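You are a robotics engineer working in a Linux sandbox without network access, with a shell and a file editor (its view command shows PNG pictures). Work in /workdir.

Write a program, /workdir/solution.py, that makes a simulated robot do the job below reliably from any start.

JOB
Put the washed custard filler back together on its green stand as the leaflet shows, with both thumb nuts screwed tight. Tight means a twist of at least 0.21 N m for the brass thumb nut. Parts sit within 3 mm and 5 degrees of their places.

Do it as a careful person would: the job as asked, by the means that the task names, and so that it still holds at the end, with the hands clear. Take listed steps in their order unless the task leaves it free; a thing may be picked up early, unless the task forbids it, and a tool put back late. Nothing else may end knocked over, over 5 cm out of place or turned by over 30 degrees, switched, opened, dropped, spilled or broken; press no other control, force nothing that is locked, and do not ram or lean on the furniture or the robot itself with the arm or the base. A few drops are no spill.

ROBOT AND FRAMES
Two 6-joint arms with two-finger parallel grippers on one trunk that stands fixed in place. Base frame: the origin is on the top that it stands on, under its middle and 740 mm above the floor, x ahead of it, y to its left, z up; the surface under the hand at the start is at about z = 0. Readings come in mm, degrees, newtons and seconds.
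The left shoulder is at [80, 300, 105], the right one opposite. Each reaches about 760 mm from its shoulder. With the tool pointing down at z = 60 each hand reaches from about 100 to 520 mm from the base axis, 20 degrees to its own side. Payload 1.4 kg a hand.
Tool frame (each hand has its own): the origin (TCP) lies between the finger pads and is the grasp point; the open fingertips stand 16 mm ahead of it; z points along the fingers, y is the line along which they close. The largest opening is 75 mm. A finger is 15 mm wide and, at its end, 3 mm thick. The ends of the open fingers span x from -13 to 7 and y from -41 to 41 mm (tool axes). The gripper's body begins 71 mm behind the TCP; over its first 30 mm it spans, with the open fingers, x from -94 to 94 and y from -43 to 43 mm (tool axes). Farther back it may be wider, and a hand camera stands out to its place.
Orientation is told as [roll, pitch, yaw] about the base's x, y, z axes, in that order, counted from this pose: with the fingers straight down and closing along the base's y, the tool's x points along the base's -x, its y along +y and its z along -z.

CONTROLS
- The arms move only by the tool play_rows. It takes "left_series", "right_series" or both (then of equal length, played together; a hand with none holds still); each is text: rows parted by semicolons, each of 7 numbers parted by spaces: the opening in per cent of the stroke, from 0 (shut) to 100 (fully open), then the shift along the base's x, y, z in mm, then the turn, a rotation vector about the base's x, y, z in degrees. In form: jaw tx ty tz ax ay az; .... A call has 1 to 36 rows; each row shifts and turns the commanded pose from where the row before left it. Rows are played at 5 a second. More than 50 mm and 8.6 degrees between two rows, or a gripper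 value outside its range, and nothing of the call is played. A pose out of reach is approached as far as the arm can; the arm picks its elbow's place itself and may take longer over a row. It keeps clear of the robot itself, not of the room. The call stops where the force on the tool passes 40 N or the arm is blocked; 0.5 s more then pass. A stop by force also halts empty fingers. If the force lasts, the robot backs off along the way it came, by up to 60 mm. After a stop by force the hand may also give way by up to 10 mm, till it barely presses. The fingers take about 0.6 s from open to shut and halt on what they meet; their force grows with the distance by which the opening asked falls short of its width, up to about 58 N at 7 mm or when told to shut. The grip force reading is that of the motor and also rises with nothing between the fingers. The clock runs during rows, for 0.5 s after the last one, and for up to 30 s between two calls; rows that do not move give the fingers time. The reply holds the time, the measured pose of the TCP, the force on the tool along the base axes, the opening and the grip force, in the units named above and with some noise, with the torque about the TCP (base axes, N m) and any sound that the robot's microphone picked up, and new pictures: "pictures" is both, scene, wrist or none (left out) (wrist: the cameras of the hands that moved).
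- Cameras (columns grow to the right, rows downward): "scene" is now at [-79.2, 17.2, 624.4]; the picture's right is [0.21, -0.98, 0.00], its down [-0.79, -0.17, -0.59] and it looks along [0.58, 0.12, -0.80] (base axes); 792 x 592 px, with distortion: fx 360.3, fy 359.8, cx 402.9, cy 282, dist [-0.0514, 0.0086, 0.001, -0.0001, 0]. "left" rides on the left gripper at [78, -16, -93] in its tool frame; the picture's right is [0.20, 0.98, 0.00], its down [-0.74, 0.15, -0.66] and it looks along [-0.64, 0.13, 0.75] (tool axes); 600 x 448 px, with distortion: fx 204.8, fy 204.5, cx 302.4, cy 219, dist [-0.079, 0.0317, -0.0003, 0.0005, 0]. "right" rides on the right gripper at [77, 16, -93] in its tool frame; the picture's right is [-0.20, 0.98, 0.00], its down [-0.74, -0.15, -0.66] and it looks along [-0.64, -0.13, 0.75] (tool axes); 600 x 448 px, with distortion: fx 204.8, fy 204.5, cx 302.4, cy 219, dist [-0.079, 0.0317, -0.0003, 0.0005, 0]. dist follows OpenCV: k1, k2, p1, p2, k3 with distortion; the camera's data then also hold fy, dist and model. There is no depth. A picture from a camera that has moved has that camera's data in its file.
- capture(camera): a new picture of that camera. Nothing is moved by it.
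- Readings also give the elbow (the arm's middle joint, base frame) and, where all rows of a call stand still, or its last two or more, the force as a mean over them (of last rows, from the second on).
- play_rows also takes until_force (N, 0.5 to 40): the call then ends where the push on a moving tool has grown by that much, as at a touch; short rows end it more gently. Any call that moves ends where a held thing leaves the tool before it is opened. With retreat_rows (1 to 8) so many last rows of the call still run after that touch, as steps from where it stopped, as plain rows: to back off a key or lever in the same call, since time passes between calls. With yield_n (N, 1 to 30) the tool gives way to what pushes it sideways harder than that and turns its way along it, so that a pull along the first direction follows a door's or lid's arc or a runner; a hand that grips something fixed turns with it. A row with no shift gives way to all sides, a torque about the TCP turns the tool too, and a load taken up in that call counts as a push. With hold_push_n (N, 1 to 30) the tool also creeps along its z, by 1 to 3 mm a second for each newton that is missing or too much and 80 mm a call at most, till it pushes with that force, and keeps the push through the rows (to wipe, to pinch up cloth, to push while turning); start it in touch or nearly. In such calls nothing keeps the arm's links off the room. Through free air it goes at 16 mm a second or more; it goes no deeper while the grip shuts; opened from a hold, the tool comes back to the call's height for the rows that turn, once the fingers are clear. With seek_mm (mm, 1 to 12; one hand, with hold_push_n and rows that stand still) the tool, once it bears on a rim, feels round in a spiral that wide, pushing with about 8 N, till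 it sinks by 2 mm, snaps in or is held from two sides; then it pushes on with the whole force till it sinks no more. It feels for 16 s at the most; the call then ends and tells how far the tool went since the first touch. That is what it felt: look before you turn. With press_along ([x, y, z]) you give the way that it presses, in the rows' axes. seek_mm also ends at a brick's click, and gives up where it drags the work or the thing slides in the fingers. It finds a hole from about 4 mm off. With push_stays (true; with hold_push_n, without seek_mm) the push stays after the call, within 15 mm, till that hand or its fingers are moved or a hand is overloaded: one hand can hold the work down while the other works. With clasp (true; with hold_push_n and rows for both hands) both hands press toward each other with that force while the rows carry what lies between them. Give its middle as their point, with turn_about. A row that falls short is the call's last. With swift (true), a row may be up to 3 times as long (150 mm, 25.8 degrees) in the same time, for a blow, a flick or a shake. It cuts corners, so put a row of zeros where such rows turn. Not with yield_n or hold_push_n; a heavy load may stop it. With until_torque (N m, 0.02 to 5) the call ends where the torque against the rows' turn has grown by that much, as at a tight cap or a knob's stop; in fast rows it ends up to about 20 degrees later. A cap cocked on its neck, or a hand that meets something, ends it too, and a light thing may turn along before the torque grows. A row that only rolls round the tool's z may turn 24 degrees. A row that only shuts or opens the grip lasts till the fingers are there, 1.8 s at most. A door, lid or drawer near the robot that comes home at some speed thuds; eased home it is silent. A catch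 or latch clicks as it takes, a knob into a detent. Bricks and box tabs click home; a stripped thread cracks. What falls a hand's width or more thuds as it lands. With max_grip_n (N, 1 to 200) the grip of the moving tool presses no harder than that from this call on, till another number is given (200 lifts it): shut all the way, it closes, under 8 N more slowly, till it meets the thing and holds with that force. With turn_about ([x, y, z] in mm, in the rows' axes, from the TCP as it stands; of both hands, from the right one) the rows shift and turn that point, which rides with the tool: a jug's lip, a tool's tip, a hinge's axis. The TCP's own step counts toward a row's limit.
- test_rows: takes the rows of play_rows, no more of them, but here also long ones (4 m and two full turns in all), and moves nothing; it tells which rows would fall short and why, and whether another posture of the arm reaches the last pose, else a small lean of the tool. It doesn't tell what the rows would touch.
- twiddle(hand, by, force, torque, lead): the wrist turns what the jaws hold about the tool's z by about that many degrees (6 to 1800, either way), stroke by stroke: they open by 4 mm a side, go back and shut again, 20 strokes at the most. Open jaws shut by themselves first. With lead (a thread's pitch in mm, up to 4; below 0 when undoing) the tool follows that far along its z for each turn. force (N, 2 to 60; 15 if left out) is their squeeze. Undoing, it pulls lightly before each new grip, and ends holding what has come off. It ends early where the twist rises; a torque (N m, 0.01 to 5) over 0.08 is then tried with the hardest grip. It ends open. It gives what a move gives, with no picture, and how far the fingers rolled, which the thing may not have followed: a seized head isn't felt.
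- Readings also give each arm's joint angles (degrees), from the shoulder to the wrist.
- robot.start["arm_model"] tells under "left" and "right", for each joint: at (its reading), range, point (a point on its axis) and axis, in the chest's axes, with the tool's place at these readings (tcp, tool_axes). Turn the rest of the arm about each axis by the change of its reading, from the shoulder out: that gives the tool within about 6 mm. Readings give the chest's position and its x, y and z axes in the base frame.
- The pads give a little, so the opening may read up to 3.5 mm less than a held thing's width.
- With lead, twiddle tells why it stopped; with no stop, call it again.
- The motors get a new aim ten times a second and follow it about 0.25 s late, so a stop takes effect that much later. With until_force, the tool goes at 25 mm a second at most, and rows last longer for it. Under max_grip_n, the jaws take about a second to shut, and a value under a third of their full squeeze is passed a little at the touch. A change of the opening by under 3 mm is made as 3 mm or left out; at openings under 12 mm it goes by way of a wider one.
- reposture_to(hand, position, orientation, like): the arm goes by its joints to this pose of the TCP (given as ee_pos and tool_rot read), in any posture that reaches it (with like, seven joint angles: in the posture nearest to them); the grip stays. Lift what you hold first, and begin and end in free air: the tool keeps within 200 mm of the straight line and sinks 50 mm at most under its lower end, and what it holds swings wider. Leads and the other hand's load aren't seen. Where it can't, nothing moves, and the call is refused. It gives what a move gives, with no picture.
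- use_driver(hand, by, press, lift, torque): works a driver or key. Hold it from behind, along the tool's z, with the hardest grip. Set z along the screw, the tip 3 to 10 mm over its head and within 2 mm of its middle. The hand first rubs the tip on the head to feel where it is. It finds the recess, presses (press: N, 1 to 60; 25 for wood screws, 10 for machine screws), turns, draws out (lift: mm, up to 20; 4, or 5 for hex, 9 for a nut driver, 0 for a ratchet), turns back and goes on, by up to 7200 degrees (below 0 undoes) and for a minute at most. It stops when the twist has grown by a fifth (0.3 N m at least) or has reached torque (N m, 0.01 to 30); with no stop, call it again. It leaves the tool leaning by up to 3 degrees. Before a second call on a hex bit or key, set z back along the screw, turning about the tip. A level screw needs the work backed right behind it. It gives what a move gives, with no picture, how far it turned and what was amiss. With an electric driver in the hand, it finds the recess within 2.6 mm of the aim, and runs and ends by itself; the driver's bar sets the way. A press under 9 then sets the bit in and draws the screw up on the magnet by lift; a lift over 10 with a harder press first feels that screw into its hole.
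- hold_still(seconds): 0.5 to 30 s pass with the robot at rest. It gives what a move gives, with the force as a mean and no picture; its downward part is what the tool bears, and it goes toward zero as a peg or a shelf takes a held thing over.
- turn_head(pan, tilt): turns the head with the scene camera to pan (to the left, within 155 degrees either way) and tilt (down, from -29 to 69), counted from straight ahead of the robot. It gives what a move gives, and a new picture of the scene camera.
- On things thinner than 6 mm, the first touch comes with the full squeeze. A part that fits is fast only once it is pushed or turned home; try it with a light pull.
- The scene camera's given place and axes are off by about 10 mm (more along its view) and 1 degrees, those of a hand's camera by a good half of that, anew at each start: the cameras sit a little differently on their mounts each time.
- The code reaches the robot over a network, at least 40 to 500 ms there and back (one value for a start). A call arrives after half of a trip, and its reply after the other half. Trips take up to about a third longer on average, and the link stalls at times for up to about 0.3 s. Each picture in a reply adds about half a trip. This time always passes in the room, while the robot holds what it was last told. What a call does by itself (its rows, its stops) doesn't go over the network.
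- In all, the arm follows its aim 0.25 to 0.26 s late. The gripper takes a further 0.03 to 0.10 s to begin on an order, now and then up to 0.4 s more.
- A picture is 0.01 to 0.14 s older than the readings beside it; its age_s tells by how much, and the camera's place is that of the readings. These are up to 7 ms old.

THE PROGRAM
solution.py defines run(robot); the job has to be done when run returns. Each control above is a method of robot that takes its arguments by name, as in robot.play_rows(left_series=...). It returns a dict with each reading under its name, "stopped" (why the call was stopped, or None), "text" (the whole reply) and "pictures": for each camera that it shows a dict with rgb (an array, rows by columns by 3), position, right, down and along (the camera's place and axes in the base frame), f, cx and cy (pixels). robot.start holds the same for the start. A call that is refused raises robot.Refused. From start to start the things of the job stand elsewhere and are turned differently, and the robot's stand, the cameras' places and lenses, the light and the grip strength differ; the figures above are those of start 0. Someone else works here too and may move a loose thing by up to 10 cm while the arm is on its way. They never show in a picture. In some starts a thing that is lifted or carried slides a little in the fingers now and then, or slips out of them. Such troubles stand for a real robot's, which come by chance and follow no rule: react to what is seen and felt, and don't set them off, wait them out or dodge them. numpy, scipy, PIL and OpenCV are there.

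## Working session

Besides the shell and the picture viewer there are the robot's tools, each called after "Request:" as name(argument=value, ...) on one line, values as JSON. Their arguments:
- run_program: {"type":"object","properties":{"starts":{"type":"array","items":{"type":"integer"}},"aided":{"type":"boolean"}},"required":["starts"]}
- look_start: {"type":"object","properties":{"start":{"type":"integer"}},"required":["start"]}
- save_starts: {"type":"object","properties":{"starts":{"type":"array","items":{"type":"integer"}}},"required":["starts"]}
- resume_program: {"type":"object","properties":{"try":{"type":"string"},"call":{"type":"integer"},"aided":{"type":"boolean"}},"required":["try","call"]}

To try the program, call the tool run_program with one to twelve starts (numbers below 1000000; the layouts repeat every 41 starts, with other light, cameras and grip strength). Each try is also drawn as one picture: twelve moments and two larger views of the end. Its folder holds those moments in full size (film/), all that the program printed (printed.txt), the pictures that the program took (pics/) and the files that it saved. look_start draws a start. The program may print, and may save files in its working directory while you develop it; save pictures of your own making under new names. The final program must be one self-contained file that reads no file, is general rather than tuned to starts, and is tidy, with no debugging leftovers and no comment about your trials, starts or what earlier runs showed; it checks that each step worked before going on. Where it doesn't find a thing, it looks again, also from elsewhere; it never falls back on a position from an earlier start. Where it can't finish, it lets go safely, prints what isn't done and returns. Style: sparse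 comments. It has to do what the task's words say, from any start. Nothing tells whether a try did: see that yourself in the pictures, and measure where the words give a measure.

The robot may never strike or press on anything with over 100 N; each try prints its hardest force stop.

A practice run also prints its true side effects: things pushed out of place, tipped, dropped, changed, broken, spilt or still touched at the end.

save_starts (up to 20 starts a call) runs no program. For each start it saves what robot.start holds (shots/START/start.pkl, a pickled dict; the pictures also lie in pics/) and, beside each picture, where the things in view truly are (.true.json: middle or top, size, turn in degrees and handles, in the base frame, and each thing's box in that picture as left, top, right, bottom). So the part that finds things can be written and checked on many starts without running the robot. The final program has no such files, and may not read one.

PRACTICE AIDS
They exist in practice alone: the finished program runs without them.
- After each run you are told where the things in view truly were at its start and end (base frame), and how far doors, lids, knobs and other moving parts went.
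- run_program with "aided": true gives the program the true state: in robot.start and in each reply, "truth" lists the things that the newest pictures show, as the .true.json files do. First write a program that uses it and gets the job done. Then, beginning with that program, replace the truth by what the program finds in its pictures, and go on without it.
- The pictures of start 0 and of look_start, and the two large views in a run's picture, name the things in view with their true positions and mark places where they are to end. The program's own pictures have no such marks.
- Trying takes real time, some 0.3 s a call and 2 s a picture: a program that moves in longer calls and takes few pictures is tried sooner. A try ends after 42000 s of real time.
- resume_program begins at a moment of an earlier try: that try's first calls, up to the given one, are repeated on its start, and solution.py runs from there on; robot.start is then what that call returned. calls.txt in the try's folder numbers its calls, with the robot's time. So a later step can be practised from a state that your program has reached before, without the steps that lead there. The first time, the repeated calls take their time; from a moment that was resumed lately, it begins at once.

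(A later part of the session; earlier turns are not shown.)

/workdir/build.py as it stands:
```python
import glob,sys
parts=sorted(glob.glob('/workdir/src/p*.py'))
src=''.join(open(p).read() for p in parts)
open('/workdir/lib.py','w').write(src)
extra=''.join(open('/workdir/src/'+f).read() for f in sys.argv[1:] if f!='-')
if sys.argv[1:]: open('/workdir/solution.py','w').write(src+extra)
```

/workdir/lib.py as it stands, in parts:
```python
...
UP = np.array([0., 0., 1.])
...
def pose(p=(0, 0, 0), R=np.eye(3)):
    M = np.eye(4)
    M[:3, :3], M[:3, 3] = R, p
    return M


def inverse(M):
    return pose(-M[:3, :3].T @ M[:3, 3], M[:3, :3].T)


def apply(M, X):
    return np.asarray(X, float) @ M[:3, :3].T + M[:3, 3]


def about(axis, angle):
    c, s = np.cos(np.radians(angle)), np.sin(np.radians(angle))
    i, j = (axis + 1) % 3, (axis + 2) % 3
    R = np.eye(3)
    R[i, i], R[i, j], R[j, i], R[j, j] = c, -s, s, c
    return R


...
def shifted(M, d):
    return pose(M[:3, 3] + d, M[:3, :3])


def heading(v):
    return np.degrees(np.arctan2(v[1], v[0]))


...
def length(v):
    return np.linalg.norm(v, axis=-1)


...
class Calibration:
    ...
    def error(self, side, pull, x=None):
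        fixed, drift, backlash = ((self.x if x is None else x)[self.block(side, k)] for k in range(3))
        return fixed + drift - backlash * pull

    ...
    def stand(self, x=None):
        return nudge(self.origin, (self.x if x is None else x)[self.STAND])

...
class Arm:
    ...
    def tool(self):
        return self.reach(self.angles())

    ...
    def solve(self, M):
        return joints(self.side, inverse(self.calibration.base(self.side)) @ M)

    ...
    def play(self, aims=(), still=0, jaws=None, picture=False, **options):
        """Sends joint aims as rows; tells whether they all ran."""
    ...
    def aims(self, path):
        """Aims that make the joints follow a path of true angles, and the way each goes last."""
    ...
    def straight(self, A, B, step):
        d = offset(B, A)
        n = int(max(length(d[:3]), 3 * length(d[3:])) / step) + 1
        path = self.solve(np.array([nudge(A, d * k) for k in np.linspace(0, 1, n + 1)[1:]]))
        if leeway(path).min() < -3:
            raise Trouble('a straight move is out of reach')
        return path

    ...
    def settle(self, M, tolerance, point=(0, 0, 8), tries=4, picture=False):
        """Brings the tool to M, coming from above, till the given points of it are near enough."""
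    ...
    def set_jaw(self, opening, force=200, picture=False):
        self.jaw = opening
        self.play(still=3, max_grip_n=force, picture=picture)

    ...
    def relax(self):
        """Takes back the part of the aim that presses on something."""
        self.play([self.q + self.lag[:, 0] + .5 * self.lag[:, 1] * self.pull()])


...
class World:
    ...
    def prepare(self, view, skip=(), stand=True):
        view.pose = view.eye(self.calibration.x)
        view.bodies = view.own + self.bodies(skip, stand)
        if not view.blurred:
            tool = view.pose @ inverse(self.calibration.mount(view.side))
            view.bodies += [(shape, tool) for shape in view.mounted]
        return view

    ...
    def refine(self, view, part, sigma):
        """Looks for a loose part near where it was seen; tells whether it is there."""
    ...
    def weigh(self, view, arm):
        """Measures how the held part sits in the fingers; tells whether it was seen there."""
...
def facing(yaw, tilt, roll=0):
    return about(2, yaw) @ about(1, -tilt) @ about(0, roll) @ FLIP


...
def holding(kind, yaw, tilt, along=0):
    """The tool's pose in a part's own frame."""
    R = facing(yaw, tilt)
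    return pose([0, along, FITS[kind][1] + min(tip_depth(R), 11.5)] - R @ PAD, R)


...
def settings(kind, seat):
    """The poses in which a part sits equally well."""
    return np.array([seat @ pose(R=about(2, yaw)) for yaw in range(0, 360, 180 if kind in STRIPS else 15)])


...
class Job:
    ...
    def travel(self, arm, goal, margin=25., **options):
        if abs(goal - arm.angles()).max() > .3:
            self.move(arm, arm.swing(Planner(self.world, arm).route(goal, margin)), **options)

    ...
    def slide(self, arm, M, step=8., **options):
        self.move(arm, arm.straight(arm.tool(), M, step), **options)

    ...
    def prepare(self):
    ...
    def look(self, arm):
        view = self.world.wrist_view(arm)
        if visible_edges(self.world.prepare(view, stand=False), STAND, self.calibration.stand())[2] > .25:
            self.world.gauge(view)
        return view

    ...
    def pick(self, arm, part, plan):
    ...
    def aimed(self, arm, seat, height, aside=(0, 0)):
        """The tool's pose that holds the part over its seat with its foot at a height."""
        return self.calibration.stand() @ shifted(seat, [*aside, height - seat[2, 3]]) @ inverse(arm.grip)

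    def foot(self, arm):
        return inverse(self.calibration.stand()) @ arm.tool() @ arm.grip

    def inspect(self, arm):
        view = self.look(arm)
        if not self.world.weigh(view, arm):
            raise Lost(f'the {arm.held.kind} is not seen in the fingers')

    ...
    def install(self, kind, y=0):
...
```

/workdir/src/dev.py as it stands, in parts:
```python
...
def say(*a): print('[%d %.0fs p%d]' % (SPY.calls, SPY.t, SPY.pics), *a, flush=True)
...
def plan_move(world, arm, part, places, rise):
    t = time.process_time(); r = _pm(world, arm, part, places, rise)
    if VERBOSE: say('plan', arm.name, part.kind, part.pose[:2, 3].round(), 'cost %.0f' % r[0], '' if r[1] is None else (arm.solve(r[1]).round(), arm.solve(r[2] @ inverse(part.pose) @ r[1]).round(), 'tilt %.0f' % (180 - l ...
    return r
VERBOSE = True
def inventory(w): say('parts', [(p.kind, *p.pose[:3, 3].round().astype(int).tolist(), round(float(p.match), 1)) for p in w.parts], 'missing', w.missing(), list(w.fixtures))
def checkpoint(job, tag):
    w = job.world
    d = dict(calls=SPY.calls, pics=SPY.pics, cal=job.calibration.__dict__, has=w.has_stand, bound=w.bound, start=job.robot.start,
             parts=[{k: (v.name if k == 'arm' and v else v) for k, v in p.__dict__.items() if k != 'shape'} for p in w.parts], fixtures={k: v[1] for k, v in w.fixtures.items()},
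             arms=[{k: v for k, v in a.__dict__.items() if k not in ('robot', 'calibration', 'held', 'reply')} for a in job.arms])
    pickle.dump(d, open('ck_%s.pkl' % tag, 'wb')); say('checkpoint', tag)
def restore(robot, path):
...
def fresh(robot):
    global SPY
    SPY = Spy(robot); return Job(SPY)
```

```bash
cd /workdir
cat > src/x1.py <<'E'
def run(robot):
    global VERBOSE
    job = restore(robot, '/workdir/runs/015_start0/ck_held.pkl'); VERBOSE = False; w = job.world; cal = job.calibration
    arm = job.arms[0]; part = arm.held
    for p in w.parts:
        if p.kind == 'nozzle' and p.seat is not None: p.seat[2, 3] = 48
    def drop(y):
        part = arm.held
        seat = pose([0, y, 48], about(2, heading(job.foot(arm)[:3, 0])))
        job.travel(arm, arm.solve(job.aimed(arm, seat, 100)), picture=True); job.inspect(arm)
        arm.settle(job.aimed(arm, seat, 88), .6, apply(arm.grip, [[0, 0, 0]])); job.inspect(arm)
        arm.play(arm.aims(arm.straight(arm.tool(), job.aimed(arm, seat, 80), 2))[0], 1)
        arm.settle(job.aimed(arm, seat, 77), .6, apply(arm.grip, [[0, 0, 0]]), tries=2)
        arm.play(arm.aims(arm.straight(arm.tool(), job.aimed(arm, seat, 72), 1.5))[0], 1)
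        F = job.foot(arm)
        arm.set_jaw(42, picture=True)
        part.seat, part.arm, arm.held = seat, None, None
        say(y, F[:3, 3], [(t['centre'], t['yaw'], t['tilt']) for t in arm.reply['truth'] if 'nozzle' in t['name'] or 'gasket' in t['name']])
        job.slide(arm, shifted(arm.tool(), 45 * UP), 6)
    drop(-76)
    part = [p for p in w.parts if p.kind == 'nozzle' and p.seat is None][0]
    places = cal.stand() @ settings('nozzle', pose([0, 0, 48]))
    place = job.pick(arm, part, lambda: plan_move(w, arm, part, places, 56))
    seat = pose([0, 0, 48], about(2, heading((inverse(cal.stand()) @ place)[:3, 0])))
    job.travel(arm, arm.solve(job.aimed(arm, seat, 110)))
    drop(0)
E
python build.py dev.py x1.py && python -c "import solution"
```

```text
(no output)
```

Request:
resume_program(try="015_start0", call=58, aided=true)

```text
start 0: the program crashed; ended at 248 s after 11 calls; force stops 0; side effects: filler base is still touched; picture: runs/025_start0/film.png
truly, at the start (base frame, mm): custard filler stand middle [315.0, 50.0, 84.0], turned -90.0 degrees; white nozzle middle [408.0, 368.0, 26.0], turned 17.0 degrees; white nozzle middle [209.0, 99.0, 26.0], turned -172.0 degrees; white nozzle middle [131.0, 104.0, 26.0], turned -152.0 degrees; blue gasket middle [255.0, -260.0, 18.0], turned -90.0 degrees; red valve middle [245.0, 420.0, 42.0], turned -90.0 degrees; red valve middle [245.0, 350.0, 42.0], turned -90.0 degrees; red valve middle [245.0, 280.0, 42.0], turned -90.0 degrees; amber barrel middle [355.0, 473.0, 31.0], turned 30.0 degrees; amber barrel middle [208.0, 32.0, 31.0], turned 175.0 degrees; amber barrel middle [167.0, 487.0, 31.0], turned -76.0 degrees; clamp plate middle [345.0, -260.0, 19.0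], turned -90.0 degrees; wooden push bar middle [460.0, -266.0, 21.0], turned 52.0 degrees; black piston middle [490.0, -60.0, 44.0], turned -4.0 degrees; black piston middle [452.0, 250.0, 44.0], turned -57.0 degrees; black piston middle [461.0, 91.0, 44.0], turned 20.0 degrees
truly, at the end (base frame, mm): custard filler stand middle [315.0, 50.0, 84.0], turned -90.0 degrees; white nozzle middle [315.0, 126.0, 74.0], turned -59.0 degrees; white nozzle middle [209.0, 99.0, 26.0], turned -172.0 degrees; white nozzle middle [315.0, -26.0, 74.0], turned -115.0 degrees; blue gasket middle [315.0, 50.0, 82.0], turned -90.0 degrees; red valve middle [245.0, 420.0, 42.0], turned -90.0 degrees; amber barrel middle [355.0, 473.0, 31.0], turned 30.0 degrees; amber barrel middle [208.0, 32.0, 31.0], turned 175.0 degrees; amber barrel middle [167.0, 487.0, 31.0], turned -76.0 degrees; clamp plate middle [345.0, -260.0, 19.0], turned -90.0 degrees; wooden push bar middle [460.0, -266.0, 22.0], turned 52.0 degrees; black piston middle [490.0, -60.0, 44.0], turned -4.0 degrees; black piston middle [452.0, 250.0, 44.0], turned -57.0 degrees; black piston middle [461.0, 91.0, 44.0], turned 20.0 degrees; brass thumb nut middle [181.0, -77.0, 9.0], turned 34.0 degrees; brass thumb nut middle [152.0, 31.0, 9.0], turned 9.0 degrees
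[69 247s p28] -76 [  3.32 -74.6   73.88] [([315.0, 126.0, 74.0], -59.0, 0), ([315.0, -26.0, 74.0], -115.0, 0), ([315.0, 50.0, 82.0], -90.0, 0)]
Traceback (most recent call last):
  File "solution.py", line 1466, in run
    drop(-76)
    ~~~~^^^^^
  File "solution.py", line 1465, in drop
    job.slide(arm, shifted(arm.tool(), 45 * UP), 6)
    ~~~~~~~~~^^^^^^^^^^^^^^^^^^^^^^^^^^^^^^^^^^^^^^
  File "solution.py", line 1201, in slide
    self.move(arm, arm.straight(arm.tool(), M, step), **options)
                   ~~~~~~~~~~~~^^^^^^^^^^^^^^^^^^^^^
  File "solution.py", line 730, in straight
    raise Trouble('a straight move is out of reach')
<run_path>.Trouble: a straight move is out of reach
```

```bash
cd /workdir
cat > src/x1.py <<'E'
def run(robot):
    global VERBOSE
    job = restore(robot, '/workdir/runs/011_start0/ck_gasket.pkl'); VERBOSE = False; w = job.world; cal = job.calibration
    arm = job.arms[0]
    def drop(y):
        places = cal.stand() @ settings('nozzle', pose([0, y, 48]))
        part = min([p for p in w.parts if p.kind == 'nozzle' and p.seat is None], key=lambda p: plan_move(w, arm, p, places, 56)[0])
        place = job.pick(arm, part, lambda: plan_move(w, arm, part, places, 56))
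        seat = pose([0, y, 48], about(2, heading((inverse(cal.stand()) @ place)[:3, 0])))
        job.travel(arm, arm.solve(job.aimed(arm, seat, 100)), picture=True); job.inspect(arm)
        arm.settle(job.aimed(arm, seat, 88), .6, apply(arm.grip, [[0, 0, 0]])); job.inspect(arm)
        arm.play(arm.aims(arm.straight(arm.tool(), job.aimed(arm, seat, 74), 1.5))[0], 1)
        F = job.foot(arm)
        arm.set_jaw(42, picture=True)
        part.seat, part.arm, arm.held = seat, None, None
        say(y, F[:3, 3], [(t['centre'], t['yaw'], t['tilt']) for t in arm.reply['truth'] if 'nozzle' in t['name'] or 'gasket' in t['name']])
        job.slide(arm, shifted(arm.tool(), 30 * UP), 6)
        checkpoint(job, 'y%d' % y)
    for y in (0, 76, -76): drop(y)
E
python build.py dev.py x1.py && python -c "import solution"
```

```text
(no output)
```

Request:
resume_program(try="011_start0", call=35, aided=true)

```text
start 0: the program ran to its end; ended at 281 s after 47 calls; force stops 0; side effects: none; picture: runs/026_start0/film.png
truly, at the start (base frame, mm): custard filler stand middle [315.0, 50.0, 84.0], turned -90.0 degrees; white nozzle middle [408.0, 368.0, 26.0], turned 17.0 degrees; white nozzle middle [209.0, 99.0, 26.0], turned -172.0 degrees; white nozzle middle [131.0, 104.0, 26.0], turned -152.0 degrees; blue gasket middle [255.0, -260.0, 18.0], turned -90.0 degrees; red valve middle [245.0, 420.0, 42.0], turned -90.0 degrees; red valve middle [245.0, 350.0, 42.0], turned -90.0 degrees; red valve middle [245.0, 280.0, 42.0], turned -90.0 degrees; amber barrel middle [355.0, 473.0, 31.0], turned 30.0 degrees; amber barrel middle [208.0, 32.0, 31.0], turned 175.0 degrees; amber barrel middle [167.0, 487.0, 31.0], turned -76.0 degrees; clamp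 plate middle [345.0, -260.0, 19.0], turned -90.0 degrees; wooden push bar middle [460.0, -266.0, 21.0], turned 52.0 degrees; black piston middle [490.0, -60.0, 44.0], turned -4.0 degrees; black piston middle [452.0, 250.0, 44.0], turned -57.0 degrees; black piston middle [461.0, 91.0, 44.0], turned 20.0 degrees
truly, at the end (base frame, mm): custard filler stand middle [315.0, 50.0, 84.0], turned -90.0 degrees; white nozzle middle [315.0, 50.0, 79.0], turned -43.0 degrees; white nozzle middle [315.0, -26.0, 74.0], turned 154.0 degrees; white nozzle middle [315.0, 126.0, 74.0], turned -122.0 degrees; blue gasket middle [315.0, 50.0, 82.0], turned -90.0 degrees; red valve middle [245.0, 420.0, 42.0], turned -90.0 degrees; red valve middle [245.0, 280.0, 42.0], turned -90.0 degrees; amber barrel middle [355.0, 473.0, 31.0], turned 30.0 degrees; amber barrel middle [208.0, 32.0, 31.0], turned 175.0 degrees; amber barrel middle [167.0, 487.0, 31.0], turned -76.0 degrees; clamp plate middle [345.0, -260.0, 19.0], turned -90.0 degrees; wooden push bar middle [460.0, -266.0, 22.0], turned 52.0 degrees; black piston middle [490.0, -60.0, 44.0], turned -4.0 degrees; black piston middle [452.0, 250.0, 44.0], turned -57.0 degrees; black piston middle [461.0, 91.0, 44.0], turned 20.0 degrees; brass thumb nut middle [181.0, -77.0, 9.0], turned 34.0 degrees
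[49 196s p22] 0 [-0.17 -1.08 74.77] [([315.0, 50.0, 79.0], -43.0, 1), ([209.0, 99.0, 26.0], -172.0, 0), ([131.0, 104.0, 26.0], -152.0, 0), ([315.0, 50.0, 82.0], -90.0, 0)]
[50 198s p22] checkpoint y0
[65 238s p27] 76 [-0.56 76.01 73.5 ] [([315.0, 50.0, 79.0], -43.0, 1), ([209.0, 99.0, 26.0], -172.0, 0), ([315.0, 126.0, 74.0], -122.0, 0), ([315.0, 50.0, 82.0], -90.0, 0)]
[66 240s p27] checkpoint y76
[81 279s p32] -76 [  0.06 -75.23  72.22] [([315.0, 50.0, 79.0], -43.0, 1), ([315.0, -26.0, 74.0], 154.0, 0), ([315.0, 126.0, 74.0], -122.0, 0), ([315.0, 50.0, 82.0], -90.0, 0)]
[82 281s p32] checkpoint y-76
```

```bash
cd /workdir
cat > src/x1.py <<'E'
def run(robot):
    global VERBOSE
    job = restore(robot, '/workdir/runs/026_start0/ck_y-76.pkl'); VERBOSE = False; w = job.world; cal = job.calibration
    arm = job.arms[0]
    S = cal.stand()
    R = facing(heading(S[:3, 3] - [60, 300, 0]), 10)
    tip = np.array([-6., 0, 15.5]) if (R @ [-6, 0, 0])[2] < 0 else np.array([6., 0, 15.5])
    at = lambda z: pose(apply(S, [0, 0, z]) - R @ (tip * [.5, 1, 1]), R)
    arm.jaw = 17
    job.travel(arm, arm.solve(at(125)), 10)
    arm.settle(at(110), .8)
    for z in (106, 102, 99, 96, 93, 90, 85, 80, 75):
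        arm.play(arm.aims(arm.straight(arm.tool(), at(z), 1.5))[0], 2, picture=z in (99, 93, 85, 75))
        say(z, apply(inverse(S) @ arm.tool(), tip), arm.force, [(t['centre'], t['tilt']) for t in arm.reply.get('truth', []) if 'nozzle' in t['name'] and abs(t['centre'][1] - 50) < 9])
    arm.play(arm.aims(arm.straight(arm.tool(), at(125), 5))[0], 1, picture=True)
E
python build.py dev.py x1.py && python -c "import solution"
```

```text
(no output)
```

Request:
resume_program(try="026_start0", call=82, aided=true)

```text
start 0: the program ran to its end; ended at 325 s after 15 calls; force stops 0; side effects: none; picture: runs/027_start0/film.png
truly, at the start (base frame, mm): custard filler stand middle [315.0, 50.0, 84.0], turned -90.0 degrees; white nozzle middle [408.0, 368.0, 26.0], turned 17.0 degrees; white nozzle middle [209.0, 99.0, 26.0], turned -172.0 degrees; white nozzle middle [131.0, 104.0, 26.0], turned -152.0 degrees; blue gasket middle [255.0, -260.0, 18.0], turned -90.0 degrees; red valve middle [245.0, 420.0, 42.0], turned -90.0 degrees; red valve middle [245.0, 350.0, 42.0], turned -90.0 degrees; red valve middle [245.0, 280.0, 42.0], turned -90.0 degrees; amber barrel middle [355.0, 473.0, 31.0], turned 30.0 degrees; amber barrel middle [208.0, 32.0, 31.0], turned 175.0 degrees; amber barrel middle [167.0, 487.0, 31.0], turned -76.0 degrees; clamp plate middle [345.0, -260.0, 19.0], turned -90.0 degrees; wooden push bar middle [460.0, -266.0, 21.0], turned 52.0 degrees; black piston middle [490.0, -60.0, 44.0], turned -4.0 degrees; black piston middle [452.0, 250.0, 44.0], turned -57.0 degrees; black piston middle [461.0, 91.0, 44.0], turned 20.0 degrees
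truly, at the end (base frame, mm): custard filler stand middle [315.0, 50.0, 84.0], turned -90.0 degrees; white nozzle middle [315.0, 50.0, 78.0], turned -43.0 degrees; white nozzle middle [315.0, -26.0, 74.0], turned 154.0 degrees; white nozzle middle [315.0, 126.0, 74.0], turned -122.0 degrees; blue gasket middle [315.0, 50.0, 82.0], turned -90.0 degrees; red valve middle [245.0, 280.0, 42.0], turned -90.0 degrees; amber barrel middle [208.0, 32.0, 31.0], turned 175.0 degrees; amber barrel middle [167.0, 487.0, 31.0], turned -76.0 degrees; clamp plate middle [345.0, -260.0, 19.0], turned -90.0 degrees; wooden push bar middle [460.0, -266.0, 22.0], turned 52.0 degrees; black piston middle [490.0, -60.0, 44.0], turned -4.0 degrees; black piston middle [452.0, 250.0, 44.0], turned -57.0 degrees; black piston middle [461.0, 91.0, 44.0], turned 20.0 degrees; brass thumb nut middle [181.0, -77.0, 9.0], turned 34.0 degrees; brass thumb nut middle [152.0, 31.0, 9.0], turned 9.0 degrees; leaflet middle [639.0, 50.0, 133.0], turned -90.0 degrees
[88 296s p32] 106 [ -2.86   0.72 105.54] [ 2.2 -3.   2. ] [([315.0, 50.0, 79.0], 1)]
[89 298s p32] 102 [ -2.94   0.74 105.2 ] [ 1.3 -2.5  2.7] [([315.0, 50.0, 79.0], 1)]
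[90 300s p33] 99 [ -2.8    1.05 104.82] [ 0.5 -1.6  8.7] [([315.0, 50.0, 79.0], 1)]
[91 303s p33] 96 [ -2.72   1.   104.6 ] [ 0.4 -1.3 10.9] [([315.0, 50.0, 79.0], 1)]
[92 306s p34] 93 [ -2.76   0.86 104.38] [-0.3 -1.  10.7] [([315.0, 50.0, 79.0], 1)]
[93 309s p34] 90 [ -2.8    0.79 104.25] [ 1.  -1.9 13.6] [([315.0, 50.0, 79.0], 1)]
[94 313s p35] 85 [ -3.64  -0.16 104.  ] [ 0.7  0.8 14.3] [([315.0, 50.0, 79.0], 1)]
[95 318s p35] 80 [ -3.07   1.09 103.19] [-1.4  0.2 13.7] [([315.0, 50.0, 79.0], 0)]
[96 323s p36] 75 [ -3.89   0.73 102.05] [-1.   0.2 15.9] [([315.0, 50.0, 78.0], 2)]
```

```bash
cd /workdir
cat > src/x1.py <<'E'
def run(robot):
    global VERBOSE
    job = fresh(robot); VERBOSE = False; w = job.world; cal = job.calibration
    job.prepare(); inventory(w); checkpoint(job, 'ready')
    job.install('gasket'); checkpoint(job, 'gasket')
    def drop(y):
        places = cal.stand() @ settings('nozzle', pose([0, y, 48]))
        c, k, j = min((plan_move(w, arm, p, places, 56)[0], k, j) for k, arm in enumerate(job.arms) for j, p in enumerate(w.parts) if p.kind == 'nozzle' and p.seat is None)
        arm, part = job.arms[k], w.parts[j]
        place = job.pick(arm, part, lambda: plan_move(w, arm, part, places, 56))
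        seat = pose([0, y, 48], about(2, heading((inverse(cal.stand()) @ place)[:3, 0])))
        job.travel(arm, arm.solve(job.aimed(arm, seat, 100)), picture=True); job.inspect(arm)
        arm.settle(job.aimed(arm, seat, 88), .6, apply(arm.grip, [[0, 0, 0]])); job.inspect(arm)
        arm.play(arm.aims(arm.straight(arm.tool(), job.aimed(arm, seat, 74), 1.5))[0], 1)
        F = job.foot(arm)
        arm.set_jaw(42, picture=True)
        part.seat, part.arm, arm.held = seat, None, None
        c = apply(cal.stand(), [0, y, 0])
        say(arm.name, y, F[:3, 3], [(t['centre'], t['yaw'], t['tilt']) for t in arm.reply['truth'] if 'nozzle' in t['name'] and length(t['centre'][:2] - c[:2]) < 20])
        job.slide(arm, shifted(arm.tool(), 30 * UP), 6)
        checkpoint(job, 'y%d' % y)
    for y in (0, 76, -76): drop(y)
E
python build.py dev.py x1.py && python -c "import solution"
```

```text
(no output)
```

Request:
run_program(starts=[2,3,4], aided=true)

```text
start 2: the program crashed; ended at 13 s after 3 calls; force stops 0; side effects: none; picture: runs/028_start2/film.png
truly, at the start (base frame, mm): custard filler stand middle [357.0, 86.0, 84.0], turned -92.0 degrees; white nozzle middle [233.0, 226.0, 26.0], turned 178.0 degrees; white nozzle middle [151.0, 276.0, 26.0], turned -92.0 degrees; white nozzle middle [153.0, 427.0, 26.0], turned 143.0 degrees; blue gasket middle [305.0, -210.0, 18.0], turned -90.0 degrees; red valve middle [295.0, 470.0, 42.0], turned -90.0 degrees; red valve middle [295.0, 400.0, 42.0], turned -90.0 degrees; red valve middle [295.0, 330.0, 42.0], turned -90.0 degrees; amber barrel middle [523.0, 273.0, 31.0], turned 100.0 degrees; amber barrel middle [408.0, 291.0, 31.0], turned 145.0 degrees; amber barrel middle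 [164.0, 549.0, 31.0], turned 98.0 degrees; clamp plate middle [395.0, -210.0, 19.0], turned -90.0 degrees; wooden push bar middle [549.0, -74.0, 9.0], turned 88.0 degrees; black piston middle [154.0, 171.0, 44.0], turned 138.0 degrees; black piston middle [534.0, 140.0, 44.0], turned -143.0 degrees; black piston middle [122.0, -38.0, 44.0], turned 20.0 degrees
truly, at the end (base frame, mm): custard filler stand middle [357.0, 86.0, 84.0], turned -92.0 degrees; white nozzle middle [233.0, 226.0, 26.0], turned 178.0 degrees; white nozzle middle [151.0, 276.0, 26.0], turned -92.0 degrees; white nozzle middle [153.0, 427.0, 26.0], turned 143.0 degrees; blue gasket middle [305.0, -210.0, 18.0], turned -90.0 degrees; red valve middle [295.0, 470.0, 42.0], turned -90.0 degrees; red valve middle [295.0, 400.0, 42.0], turned -90.0 degrees; red valve middle [295.0, 330.0, 42.0], turned -90.0 degrees; amber barrel middle [523.0, 273.0, 31.0], turned 100.0 degrees; amber barrel middle [408.0, 291.0, 31.0], turned 145.0 degrees; amber barrel middle [164.0, 549.0, 31.0], turned 98.0 degrees; clamp plate middle [395.0, -210.0, 19.0], turned -90.0 degrees; wooden push bar middle [549.0, -74.0, 9.0], turned 88.0 degrees; black piston middle [154.0, 171.0, 44.0], turned 138.0 degrees; black piston middle [534.0, 140.0, 44.0], turned -143.0 degrees; black piston middle [122.0, -38.0, 44.0], turned 20.0 degrees
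Traceback (most recent call last):
  File "solution.py", line 1450, in run
    job.prepare(); inventory(w); checkpoint(job, 'ready')
    ~~~~~~~~~~~^^
  File "solution.py", line 1238, in prepare
    self.travel(arm, q, 45 if good < 2 else 25, picture=True)
    ~~~~~~~~~~~^^^^^^^^^^^^^^^^^^^^^^^^^^^^^^^^^^^^^^^^^^^^^^
  File "solution.py", line 1190, in travel
    if abs(goal - arm.angles()).max() > .3:
           ~~~~~^~~~~~~~~~~~~~
TypeError: unsupported operand type(s) for -: 'NoneType' and 'float'

start 3: the program crashed; ended at 166 s after 42 calls; force stops 0; side effects: none; picture: runs/028_start3/film.png
truly, at the start (base frame, mm): custard filler stand middle [367.0, 4.0, 84.0], turned -89.0 degrees; white nozzle middle [193.0, 185.0, 26.0], turned -61.0 degrees; white nozzle middle [482.0, 168.0, 26.0], turned -133.0 degrees; white nozzle middle [477.0, 8.0, 26.0], turned -113.0 degrees; blue gasket middle [305.0, -310.0, 18.0], turned -90.0 degrees; red valve middle [295.0, 370.0, 42.0], turned -90.0 degrees; red valve middle [295.0, 300.0, 42.0], turned -90.0 degrees; red valve middle [295.0, 230.0, 42.0], turned -90.0 degrees; amber barrel middle [433.0, 472.0, 31.0], turned 68.0 degrees; amber barrel middle [539.0, 359.0, 31.0], turned -7.0 degrees; amber barrel middle [216.0, 396.0, 31.0], turned 10.0 degrees; clamp plate middle [395.0, -310.0, 19.0], turned -90.0 degrees; wooden push bar middle [209.0, -228.0, 9.0], turned -56.0 degrees; black piston middle [459.0, 290.0, 44.0], turned -104.0 degrees; black piston middle [116.0, 87.0, 44.0], turned 50.0 degrees; black piston middle [162.0, -35.0, 44.0], turned 66.0 degrees
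truly, at the end (base frame, mm): custard filler stand middle [367.0, 4.0, 84.0], turned -89.0 degrees; white nozzle middle [193.0, 185.0, 26.0], turned -61.0 degrees; white nozzle middle [482.0, 168.0, 26.0], turned -133.0 degrees; white nozzle middle [477.0, 8.0, 26.0], turned -113.0 degrees; blue gasket middle [367.0, 4.0, 82.0], turned 91.0 degrees; red valve middle [295.0, 370.0, 42.0], turned -90.0 degrees; red valve middle [295.0, 300.0, 42.0], turned -90.0 degrees; red valve middle [295.0, 230.0, 42.0], turned -90.0 degrees; amber barrel middle [433.0, 472.0, 31.0], turned 68.0 degrees; amber barrel middle [539.0, 359.0, 31.0], turned -7.0 degrees; amber barrel middle [216.0, 396.0, 31.0], turned 10.0 degrees; clamp plate middle [395.0, -310.0, 19.0], turned -90.0 degrees; wooden push bar middle [209.0, -228.0, 9.0], turned -56.0 degrees; black piston middle [459.0, 290.0, 44.0], turned -104.0 degrees; black piston middle [116.0, 87.0, 44.0], turned 50.0 degrees; black piston middle [162.0, -35.0, 44.0], turned 66.0 degrees
[18 86s p12] parts [('gasket', 298, -313, 17, 1.5), ('plate', 389, -314, 15, 1.3), ('rack', 323, 296, 0, 1.6), ('bar', 204, -230, 0, 1.8), ('valve', 291, 226, 24, 2.2), ('valve', 293, 365, 24, 2.0), ('valve', 292, 296, 24, 2.0), ('piston', 111, 84, -2, 1.2), ('piston', 159, -38, -2, 1.7), ('piston', 457, 285, 0, 1.5), ('barrel', 216, 394, 0, 1.6), ('barrel', 538, 354, 0, 1.6), ('nut', 261, 146, -1, 0.9), ('nut', 233, 87, -1, 1.3), ('nozzle', 191, 182, 0, 1.7), ('nozzle', 479, 162, 0, 1.3), ('nozzle', 475, 3, -1, 1.1), ('barrel', 441, 480, -1, 1.3)] missing [] ['leaflet', 'rails']
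[18 86s p12] checkpoint ready
[41 161s p18] checkpoint gasket
[42 166s p19] !! play_rows None {'right hand out of reach, approached as far as the arm can': 'row 15 (row 15: the arm would meet the other arm; short by 5.0 mm and 0.0 degrees)'}
Traceback (most recent call last):
  File "solution.py", line 1468, in run
    for y in (0, 76, -76): drop(y)
                           ~~~~^^^
  File "solution.py", line 1456, in drop
    place = job.pick(arm, part, lambda: plan_move(w, arm, part, places, 56))
  File "solution.py", line 1275, in pick
    self.travel(arm, self.above(arm, grasp, max(125, grasp[2, 3] + 45)), picture=True)
    ~~~~~~~~~~~^^^^^^^^^^^^^^^^^^^^^^^^^^^^^^^^^^^^^^^^^^^^^^^^^^^^^^^^^^^^^^^^^^^^^^^
  File "solution.py", line 1191, in travel
    self.move(arm, arm.swing(Planner(self.world, arm).route(goal, margin)), **options)
    ~~~~~~~~~^^^^^^^^^^^^^^^^^^^^^^^^^^^^^^^^^^^^^^^^^^^^^^^^^^^^^^^^^^^^^^^^^^^^^^^^^
  File "solution.py", line 1183, in move
    raise Trouble(f'the {arm.name} arm was stopped: {arm.reply["stopped"]}')
<run_path>.Trouble: the right arm was stopped: None

start 4: the program ran to its end; ended at 309 s after 98 calls; force stops 0; side effects: none; picture: runs/028_start4/film.png
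truly, at the start (base frame, mm): custard filler stand middle [363.0, -105.0, 84.0], turned -96.0 degrees; white nozzle middle [304.0, 380.0, 26.0], turned 108.0 degrees; white nozzle middle [185.0, -102.0, 26.0], turned -83.0 degrees; white nozzle middle [148.0, -6.0, 26.0], turned 125.0 degrees; blue gasket middle [305.0, -410.0, 18.0], turned -90.0 degrees; red valve middle [295.0, 270.0, 42.0], turned -90.0 degrees; red valve middle [295.0, 200.0, 42.0], turned -90.0 degrees; red valve middle [295.0, 130.0, 42.0], turned -90.0 degrees; amber barrel middle [516.0, 145.0, 31.0], turned -49.0 degrees; amber barrel middle [483.0, 314.0, 31.0], turned -112.0 degrees; amber barrel middle [414.0, 117.0, 31.0], turned 33.0 degrees; clamp plate middle [395.0, -410.0, 19.0], turned -90.0 degrees; wooden push bar middle [546.0, -452.0, 20.0], turned -6.0 degrees; black piston middle [516.0, -39.0, 44.0], turned 119.0 degrees; black piston middle [533.0, -315.0, 44.0], turned -117.0 degrees; black piston middle [495.0, -179.0, 44.0], turned -37.0 degrees
truly, at the end (base frame, mm): custard filler stand middle [363.0, -105.0, 84.0], turned -96.0 degrees; white nozzle middle [372.0, -30.0, 74.0], turned 37.0 degrees; white nozzle middle [355.0, -180.0, 74.0], turned -106.0 degrees; white nozzle middle [363.0, -105.0, 89.0], turned 73.0 degrees; blue gasket middle [363.0, -105.0, 82.0], turned 84.0 degrees; red valve middle [295.0, 200.0, 42.0], turned -90.0 degrees; red valve middle [295.0, 130.0, 42.0], turned -90.0 degrees; amber barrel middle [516.0, 145.0, 31.0], turned -49.0 degrees; amber barrel middle [414.0, 117.0, 31.0], turned 33.0 degrees; clamp plate middle [395.0, -410.0, 19.0], turned -90.0 degrees; wooden push bar middle [546.0, -452.0, 20.0], turned -6.0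 degrees; black piston middle [516.0, -39.0, 44.0], turned 119.0 degrees; black piston middle [533.0, -315.0, 44.0], turned -117.0 degrees; black piston middle [495.0, -179.0, 44.0], turned -37.0 degrees; brass thumb nut middle [140.0, 203.0, 9.0], turned -180.0 degrees; brass thumb nut middle [161.0, -206.0, 9.0], turned 43.0 degrees
[16 85s p12] parts [('gasket', 304, -412, 16, 1.5), ('plate', 395, -335, 15, 1.2), ('rack', 325, 200, 1, 1.4), ('bar', 544, -458, 3, 1.3), ('valve', 293, 198, 24, 2.3), ('valve', 293, 129, 24, 2.3), ('valve', 293, 268, 24, 2.2), ('piston', 517, -40, -3, 1.6), ('piston', 533, -317, -2, 1.7), ('piston', 496, -181, -2, 1.6), ('barrel', 515, 144, 0, 1.6), ('barrel', 482, 313, 0, 1.5), ('barrel', 416, 116, 0, 1.4), ('nut', 161, -208, 0, 1.2), ('nut', 140, 202, 0, 1.3), ('nozzle', 148, -7, 0, 1.7), ('nozzle', 184, -103, 0, 1.6), ('nozzle', 303, 379, 0, 1.4)] missing [] ['leaflet']
[16 85s p12] checkpoint ready
[52 189s p20] checkpoint gasket
[66 225s p25] right 0 [-0.27 -0.66 73.47] [([363.0, -105.0, 89.0], 73.0, 2)]
[67 227s p25] checkpoint y0
[80 259s p30] right 76 [ 0.84 75.26 73.55] [([355.0, -180.0, 74.0], -106.0, 0)]
[81 261s p30] checkpoint y76
[97 307s p35] left -76 [  0.21 -76.65  73.44] [([372.0, -30.0, 74.0], 37.0, 0)]
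[98 309s p35] checkpoint y-76
```

```bash
cd /workdir
cat > src/x1.py <<'E'
def run(robot):
    global VERBOSE
    job = restore(robot, '/workdir/runs/011_start0/ck_ready.pkl'); VERBOSE = False; w = job.world; cal = job.calibration
    arm = job.arms[0]
    def drop(y):
        places = cal.stand() @ settings('nozzle', pose([0, y, 48]))
        part = min([p for p in w.parts if p.kind == 'nozzle' and p.seat is None], key=lambda p: plan_move(w, arm, p, places, 56)[0])
        place = job.pick(arm, part, lambda: plan_move(w, arm, part, places, 56))
        seat = pose([0, y, 48], about(2, heading((inverse(cal.stand()) @ place)[:3, 0])))
        job.travel(arm, arm.solve(job.aimed(arm, seat, 100)), picture=True); job.inspect(arm)
        arm.settle(job.aimed(arm, seat, 88), .6, apply(arm.grip, [[0, 0, 0]])); job.inspect(arm)
        for k in range(3):
            arm.play(arm.aims(arm.straight(arm.tool(), job.aimed(arm, seat, 70), 1.5))[0], 1)
            F = job.foot(arm)
            arm.set_jaw(42, picture=True)
            c = apply(cal.stand(), [0, y, 0])
            t = [(t['centre'], t['yaw'], t['tilt']) for t in arm.reply['truth'] if 'nozzle' in t['name'] and length(t['centre'][:2] - c[:2]) < 20]
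            say(y, F[:3, 3], t)
            if k == 2: break
            arm.play(arm.aims(arm.straight(arm.tool(), job.aimed(arm, seat, t[0][0][2] - 25), 2))[0], 1)
            arm.play(still=6, jaws=[0] * 6, max_grip_n=25)
            arm.play(arm.aims(arm.straight(arm.tool(), job.aimed(arm, seat, 76), 2))[0], 1)
            say('up', job.foot(arm)[:3, 3], arm.force)
            seat = seat @ pose(R=about(2, 10))
        part.seat, part.arm, arm.held = seat, None, None
        job.slide(arm, shifted(arm.tool(), 30 * UP), 6)
    drop(0)
E
python build.py dev.py x1.py && python -c "import solution"
```

```text
(no output)
```

Request:
resume_program(try="011_start0", call=16, aided=true)

```text
start 0: the program ran to its end; ended at 163 s after 26 calls; force stops 0; side effects: none; picture: runs/029_start0/film.png
truly, at the start (base frame, mm): custard filler stand middle [315.0, 50.0, 84.0], turned -90.0 degrees; white nozzle middle [408.0, 368.0, 26.0], turned 17.0 degrees; white nozzle middle [209.0, 99.0, 26.0], turned -172.0 degrees; white nozzle middle [131.0, 104.0, 26.0], turned -152.0 degrees; blue gasket middle [255.0, -260.0, 18.0], turned -90.0 degrees; red valve middle [245.0, 420.0, 42.0], turned -90.0 degrees; red valve middle [245.0, 350.0, 42.0], turned -90.0 degrees; red valve middle [245.0, 280.0, 42.0], turned -90.0 degrees; amber barrel middle [355.0, 473.0, 31.0], turned 30.0 degrees; amber barrel middle [208.0, 32.0, 31.0], turned 175.0 degrees; amber barrel middle [167.0, 487.0, 31.0], turned -76.0 degrees; clamp plate middle [345.0, -260.0, 19.0], turned -90.0 degrees; wooden push bar middle [460.0, -266.0, 21.0], turned 52.0 degrees; black piston middle [490.0, -60.0, 44.0], turned -4.0 degrees; black piston middle [452.0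, 250.0, 44.0], turned -57.0 degrees; black piston middle [461.0, 91.0, 44.0], turned 20.0 degrees
truly, at the end (base frame, mm): custard filler stand middle [315.0, 50.0, 84.0], turned -90.0 degrees; white nozzle middle [315.0, 50.0, 70.0], turned -22.0 degrees; white nozzle middle [209.0, 99.0, 26.0], turned -172.0 degrees; white nozzle middle [131.0, 104.0, 26.0], turned -152.0 degrees; blue gasket middle [255.0, -260.0, 18.0], turned -90.0 degrees; red valve middle [245.0, 280.0, 42.0], turned -90.0 degrees; amber barrel middle [208.0, 32.0, 31.0], turned 175.0 degrees; amber barrel middle [167.0, 487.0, 31.0], turned -76.0 degrees; clamp plate middle [345.0, -260.0, 19.0], turned -90.0 degrees; wooden push bar middle [460.0, -266.0, 21.0], turned 52.0 degrees; black piston middle [490.0, -60.0, 44.0], turned -4.0 degrees; black piston middle [452.0, 250.0, 44.0], turned -57.0 degrees; black piston middle [461.0, 91.0, 44.0], turned 20.0 degrees; brass thumb nut middle [181.0, -77.0, 9.0], turned 34.0 degrees; brass thumb nut middle [152.0, 31.0, 9.0], turned 9.0 degrees; leaflet middle [639.0, 50.0, 133.0], turned -90.0 degrees
[31 127s p17] 0 [ 0.56 -0.22 70.42] [([315.0, 50.0, 70.0], -43.0, 0)]
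[34 137s p17] up [ 0.88  0.18 77.21] [-2.4  2.5 -1.5]
[36 144s p18] 0 [ 2.97  1.58 69.46] [([315.0, 50.0, 70.0], -36.0, 0)]
[39 154s p18] up [ 1.77  0.76 77.94] [-2.1  2.5 -2. ]
[41 160s p19] 0 [ 1.   -0.2  69.75] [([315.0, 50.0, 70.0], -22.0, 0)]
```

```bash
cd /workdir
cat > src/x1.py <<'E'
def run(robot):
    global VERBOSE
    job = restore(robot, '/workdir/runs/028_start4/ck_ready.pkl'); VERBOSE = False; w = job.world; cal = job.calibration
    arm = job.arms[1]
    gasket = [p for p in w.parts if p.kind == 'gasket'][0]
    G = pose(gasket.pose[:3, 3] * [1, 1, 0], about(2, heading(gasket.pose[:3, 0])))
    places = G @ settings('nozzle', pose([0, 0, 2]))
    part = min([p for p in w.parts if p.kind == 'nozzle' and p.seat is None], key=lambda p: plan_move(w, arm, p, places, 56)[0])
    place = job.pick(arm, part, lambda: plan_move(w, arm, part, places, 56))
    R = place[:3, :3]
    at = lambda y, z: pose(apply(G, [0, y, z]), R) @ inverse(arm.grip)
    job.travel(arm, arm.solve(at(0, 70)), picture=True); view = job.look(arm); w.weigh(view, arm); w.refine(view, gasket, 4)
    G = pose(gasket.pose[:3, 3] * [1, 1, 0], about(2, heading(gasket.pose[:3, 0])))
    for y in (0, 76, 0, -76):
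        arm.play(arm.aims(arm.straight(arm.tool(), at(y, 40), 5))[0], 1)
        arm.settle(at(y, 26), .7, apply(arm.grip, [[0, 0, 0]]))
        arm.play(arm.aims(arm.straight(arm.tool(), at(y, 10), 1.5))[0], 1)
        arm.set_jaw(42, picture=True)
        c = apply(G, [0, y, 0])
        rep = lambda: [(t['centre'], t['yaw'], t['tilt']) for t in arm.reply['truth'] if 'gasket' in t['name'] or 'nozzle' in t['name'] and length(t['centre'][:2] - c[:2]) < 20]
        say(y, rep())
        arm.play(arm.aims(arm.straight(arm.tool(), at(y, 2), 2))[0], 1)
        arm.play(still=6, jaws=[0] * 6, max_grip_n=25)
        arm.play(arm.aims(arm.straight(arm.tool(), at(y, 32), 2))[0], 1, picture=True)
        say('up', rep())
E
python build.py dev.py x1.py && python -c "import solution"
```

```text
(no output)
```

Request:
resume_program(try="028_start4", call=16, aided=true)

```text
start 4: the program ran to its end; ended at 206 s after 43 calls; force stops 0; side effects: filler nozzle2 is still touched; picture: runs/030_start4/film.png
truly, at the start (base frame, mm): custard filler stand middle [363.0, -105.0, 84.0], turned -96.0 degrees; white nozzle middle [304.0, 380.0, 26.0], turned 108.0 degrees; white nozzle middle [185.0, -102.0, 26.0], turned -83.0 degrees; white nozzle middle [148.0, -6.0, 26.0], turned 125.0 degrees; blue gasket middle [305.0, -410.0, 18.0], turned -90.0 degrees; red valve middle [295.0, 270.0, 42.0], turned -90.0 degrees; red valve middle [295.0, 200.0, 42.0], turned -90.0 degrees; red valve middle [295.0, 130.0, 42.0], turned -90.0 degrees; amber barrel middle [516.0, 145.0, 31.0], turned -49.0 degrees; amber barrel middle [483.0, 314.0, 31.0], turned -112.0 degrees; amber barrel middle [414.0, 117.0, 31.0], turned 33.0 degrees; clamp plate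 middle [395.0, -410.0, 19.0], turned -90.0 degrees; wooden push bar middle [546.0, -452.0, 20.0], turned -6.0 degrees; black piston middle [516.0, -39.0, 44.0], turned 119.0 degrees; black piston middle [533.0, -315.0, 44.0], turned -117.0 degrees; black piston middle [495.0, -179.0, 44.0], turned -37.0 degrees
truly, at the end (base frame, mm): custard filler stand middle [363.0, -105.0, 84.0], turned -96.0 degrees; white nozzle middle [304.0, 380.0, 26.0], turned 108.0 degrees; white nozzle middle [185.0, -102.0, 26.0], turned -83.0 degrees; white nozzle middle [305.0, -485.0, 54.0], turned 20.0 degrees; blue gasket middle [305.0, -485.0, 44.0], turned -90.0 degrees; red valve middle [295.0, 270.0, 42.0], turned -90.0 degrees; red valve middle [295.0, 200.0, 42.0], turned -90.0 degrees; red valve middle [295.0, 130.0, 42.0], turned -90.0 degrees; amber barrel middle [516.0, 145.0, 31.0], turned -49.0 degrees; amber barrel middle [483.0, 314.0, 31.0], turned -112.0 degrees; amber barrel middle [414.0, 117.0, 31.0], turned 33.0 degrees; clamp plate middle [395.0, -410.0, 19.0], turned -90.0 degrees; wooden push bar middle [546.0, -452.0, 20.0], turned -6.0 degrees; black piston middle [516.0, -39.0, 44.0], turned 119.0 degrees; black piston middle [533.0, -315.0, 44.0], turned -117.0 degrees; black piston middle [495.0, -179.0, 44.0], turned -37.0 degrees
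[31 127s p16] 0 [([305.0, -411.0, 29.0], 20.0, 0), ([305.0, -410.0, 18.0], -90.0, 0)]
[34 136s p17] up [([304.0, -410.0, 61.0], 20.0, 1), ([304.0, -409.0, 50.0], -90.0, 0)]
[39 150s p18] 76 [([306.0, -336.0, 28.0], 19.0, 3), ([306.0, -336.0, 17.0], -91.0, 3)]
[42 158s p19] up [([304.0, -336.0, 58.0], 19.0, 3), ([303.0, -336.0, 47.0], -90.0, 3)]
[46 170s p20] 0 [([304.0, -412.0, 29.0], 19.0, 1), ([303.0, -411.0, 18.0], -91.0, 0)]
[49 178s p21] up [([302.0, -410.0, 59.0], 19.0, 1), ([302.0, -410.0, 49.0], -91.0, 0)]
[56 197s p22] -76 [([306.0, -488.0, 26.0], 20.0, 4), ([305.0, -487.0, 16.0], -90.0, 5)]
[59 205s p23] up [([305.0, -486.0, 54.0], 20.0, 4), ([305.0, -485.0, 44.0], -90.0, 6)]
```

```bash
cd /workdir
cat > src/x1.py <<'E'
def run(robot):
    global VERBOSE
    job = restore(robot, '/workdir/runs/026_start0/ck_y-76.pkl'); VERBOSE = False; w = job.world; cal = job.calibration
    arm = job.arms[0]; part = [p for p in w.parts if p.kind == 'nozzle' and p.seat is not None and abs(p.seat[1, 3]) < 5][0]
    seat = pose([0, 0, 53.5]); M = cal.stand() @ seat
    grip = inverse(holding('nozzle', -45, 10)); arm.jaw = 50
    job.travel(arm, arm.solve(shifted(M, 35 * UP) @ inverse(grip)), 10)
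    job.slide(arm, shifted(M, 6 * UP) @ inverse(grip), 5)
    arm.settle(M @ inverse(grip), .6); arm.play(still=6, jaws=[0] * 6, max_grip_n=45)
    arm.held, arm.grip, part.arm, part.seat = part, inverse(arm.tool()) @ M, arm, None
    for sign, rng in ((1, np.arange(3, 62, 3.)), (-1, np.arange(57, -50, -3.))):
        out = []
        for a in rng:
            z = job.foot(arm)[2, 3] - 2.5
            q = arm.solve(job.aimed(arm, seat @ pose(R=about(2, a)), z)); ways = np.sign(q - arm.solve(job.aimed(arm, seat @ pose(R=about(2, a - sign)), z + .3)))
            arm.play([q - cal.error(1, ways) + arm.lag[:, 0] + arm.lag[:, 1] * ways]); F = job.foot(arm)
            out.append('%d:%.2f/%.1f' % (heading((inverse(seat) @ F)[:3, 0]), arm.moment[2], F[2, 3]))
        print(*out)
    arm.relax(); arm.set_jaw(44)
E
python build.py dev.py x1.py && python -c "import solution"
```

```text
(no output)
```

Request:
resume_program(try="026_start0", call=82)

```text
start 0: the program ran to its end; ended at 350 s after 62 calls; force stops 0; side effects: none; picture: runs/031_start0/film.png
truly, at the start (base frame, mm): custard filler stand middle [315.0, 50.0, 84.0], turned -90.0 degrees; white nozzle middle [408.0, 368.0, 26.0], turned 17.0 degrees; white nozzle middle [209.0, 99.0, 26.0], turned -172.0 degrees; white nozzle middle [131.0, 104.0, 26.0], turned -152.0 degrees; blue gasket middle [255.0, -260.0, 18.0], turned -90.0 degrees; red valve middle [245.0, 420.0, 42.0], turned -90.0 degrees; red valve middle [245.0, 350.0, 42.0], turned -90.0 degrees; red valve middle [245.0, 280.0, 42.0], turned -90.0 degrees; amber barrel middle [355.0, 473.0, 31.0], turned 30.0 degrees; amber barrel middle [208.0, 32.0, 31.0], turned 175.0 degrees; amber barrel middle [167.0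, 487.0, 31.0], turned -76.0 degrees; clamp plate middle [345.0, -260.0, 19.0], turned -90.0 degrees; wooden push bar middle [460.0, -266.0, 21.0], turned 52.0 degrees; black piston middle [490.0, -60.0, 44.0], turned -4.0 degrees; black piston middle [452.0, 250.0, 44.0], turned -57.0 degrees; black piston middle [461.0, 91.0, 44.0], turned 20.0 degrees
truly, at the end (base frame, mm): custard filler stand middle [315.0, 50.0, 84.0], turned -90.0 degrees; white nozzle middle [315.0, 50.0, 75.0], turned -90.0 degrees; white nozzle middle [315.0, -26.0, 74.0], turned 153.0 degrees; white nozzle middle [315.0, 126.0, 74.0], turned -123.0 degrees; blue gasket middle [315.0, 50.0, 82.0], turned -90.0 degrees; red valve middle [245.0, 280.0, 42.0], turned -90.0 degrees; amber barrel middle [208.0, 32.0, 31.0], turned 175.0 degrees; amber barrel middle [167.0, 487.0, 31.0], turned -76.0 degrees; clamp plate middle [345.0, -260.0, 19.0], turned -90.0 degrees; wooden push bar middle [460.0, -266.0, 22.0], turned 52.0 degrees; black piston middle [490.0, -60.0, 44.0], turned -4.0 degrees; black piston middle [452.0, 250.0, 44.0], turned -57.0 degrees; black piston middle [461.0, 91.0, 44.0], turned 20.0 degrees; brass thumb nut middle [181.0, -77.0, 9.0], turned 34.0 degrees; brass thumb nut middle [152.0, 31.0, 9.0], turned 9.0 degrees; leaflet middle [639.0, 50.0, 133.0], turned -90.0 degrees
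1:-0.20/53.0 4:-0.26/52.8 7:-0.22/52.8 10:-0.24/52.6 13:-0.19/52.5 16:-0.25/52.3 19:-0.24/52.1 22:-0.23/52.1 25:-0.19/52.0 28:-0.20/52.0 31:-0.26/51.8 34:-0.22/51.8 37:-0.22/51.6 40:-0.21/51.5 43:-0.25/51.5 46:-0.21/51.2 49:-0.25/51.3 52:-0.24/51.3 55:-0.20/51.2 58:-0.25/51.1
58:0.19/51.4 55:0.21/51.3 52:0.23/51.2 49:0.18/51.1 46:0.16/51.0 43:0.22/50.8 40:0.21/50.6 37:0.17/50.4 34:0.20/50.3 31:0.25/50.1 28:0.23/50.0 25:0.23/50.0 22:0.22/49.9 19:0.23/49.7 16:0.19/49.5 13:0.21/49.5 10:0.20/49.5 7:0.21/49.5 4:0.24/49.3 1:0.24/49.1 -1:0.22/49.2 -4:0.21/49.2 -7:0.24/49.1 -10:0.21/49.2 -13:0.20/49.2 -16:0.22/49.1 -19:0.23/49.1 -22:0.23/49.1 -25:0.22/49.0 -28:0.23/48.9 -31:0.22/48.9 -34:0.25/48.8 -37:0.20/48.7 -40:0.21/48.7 -43:0.24/48.7 -46:0.19/48.6
```

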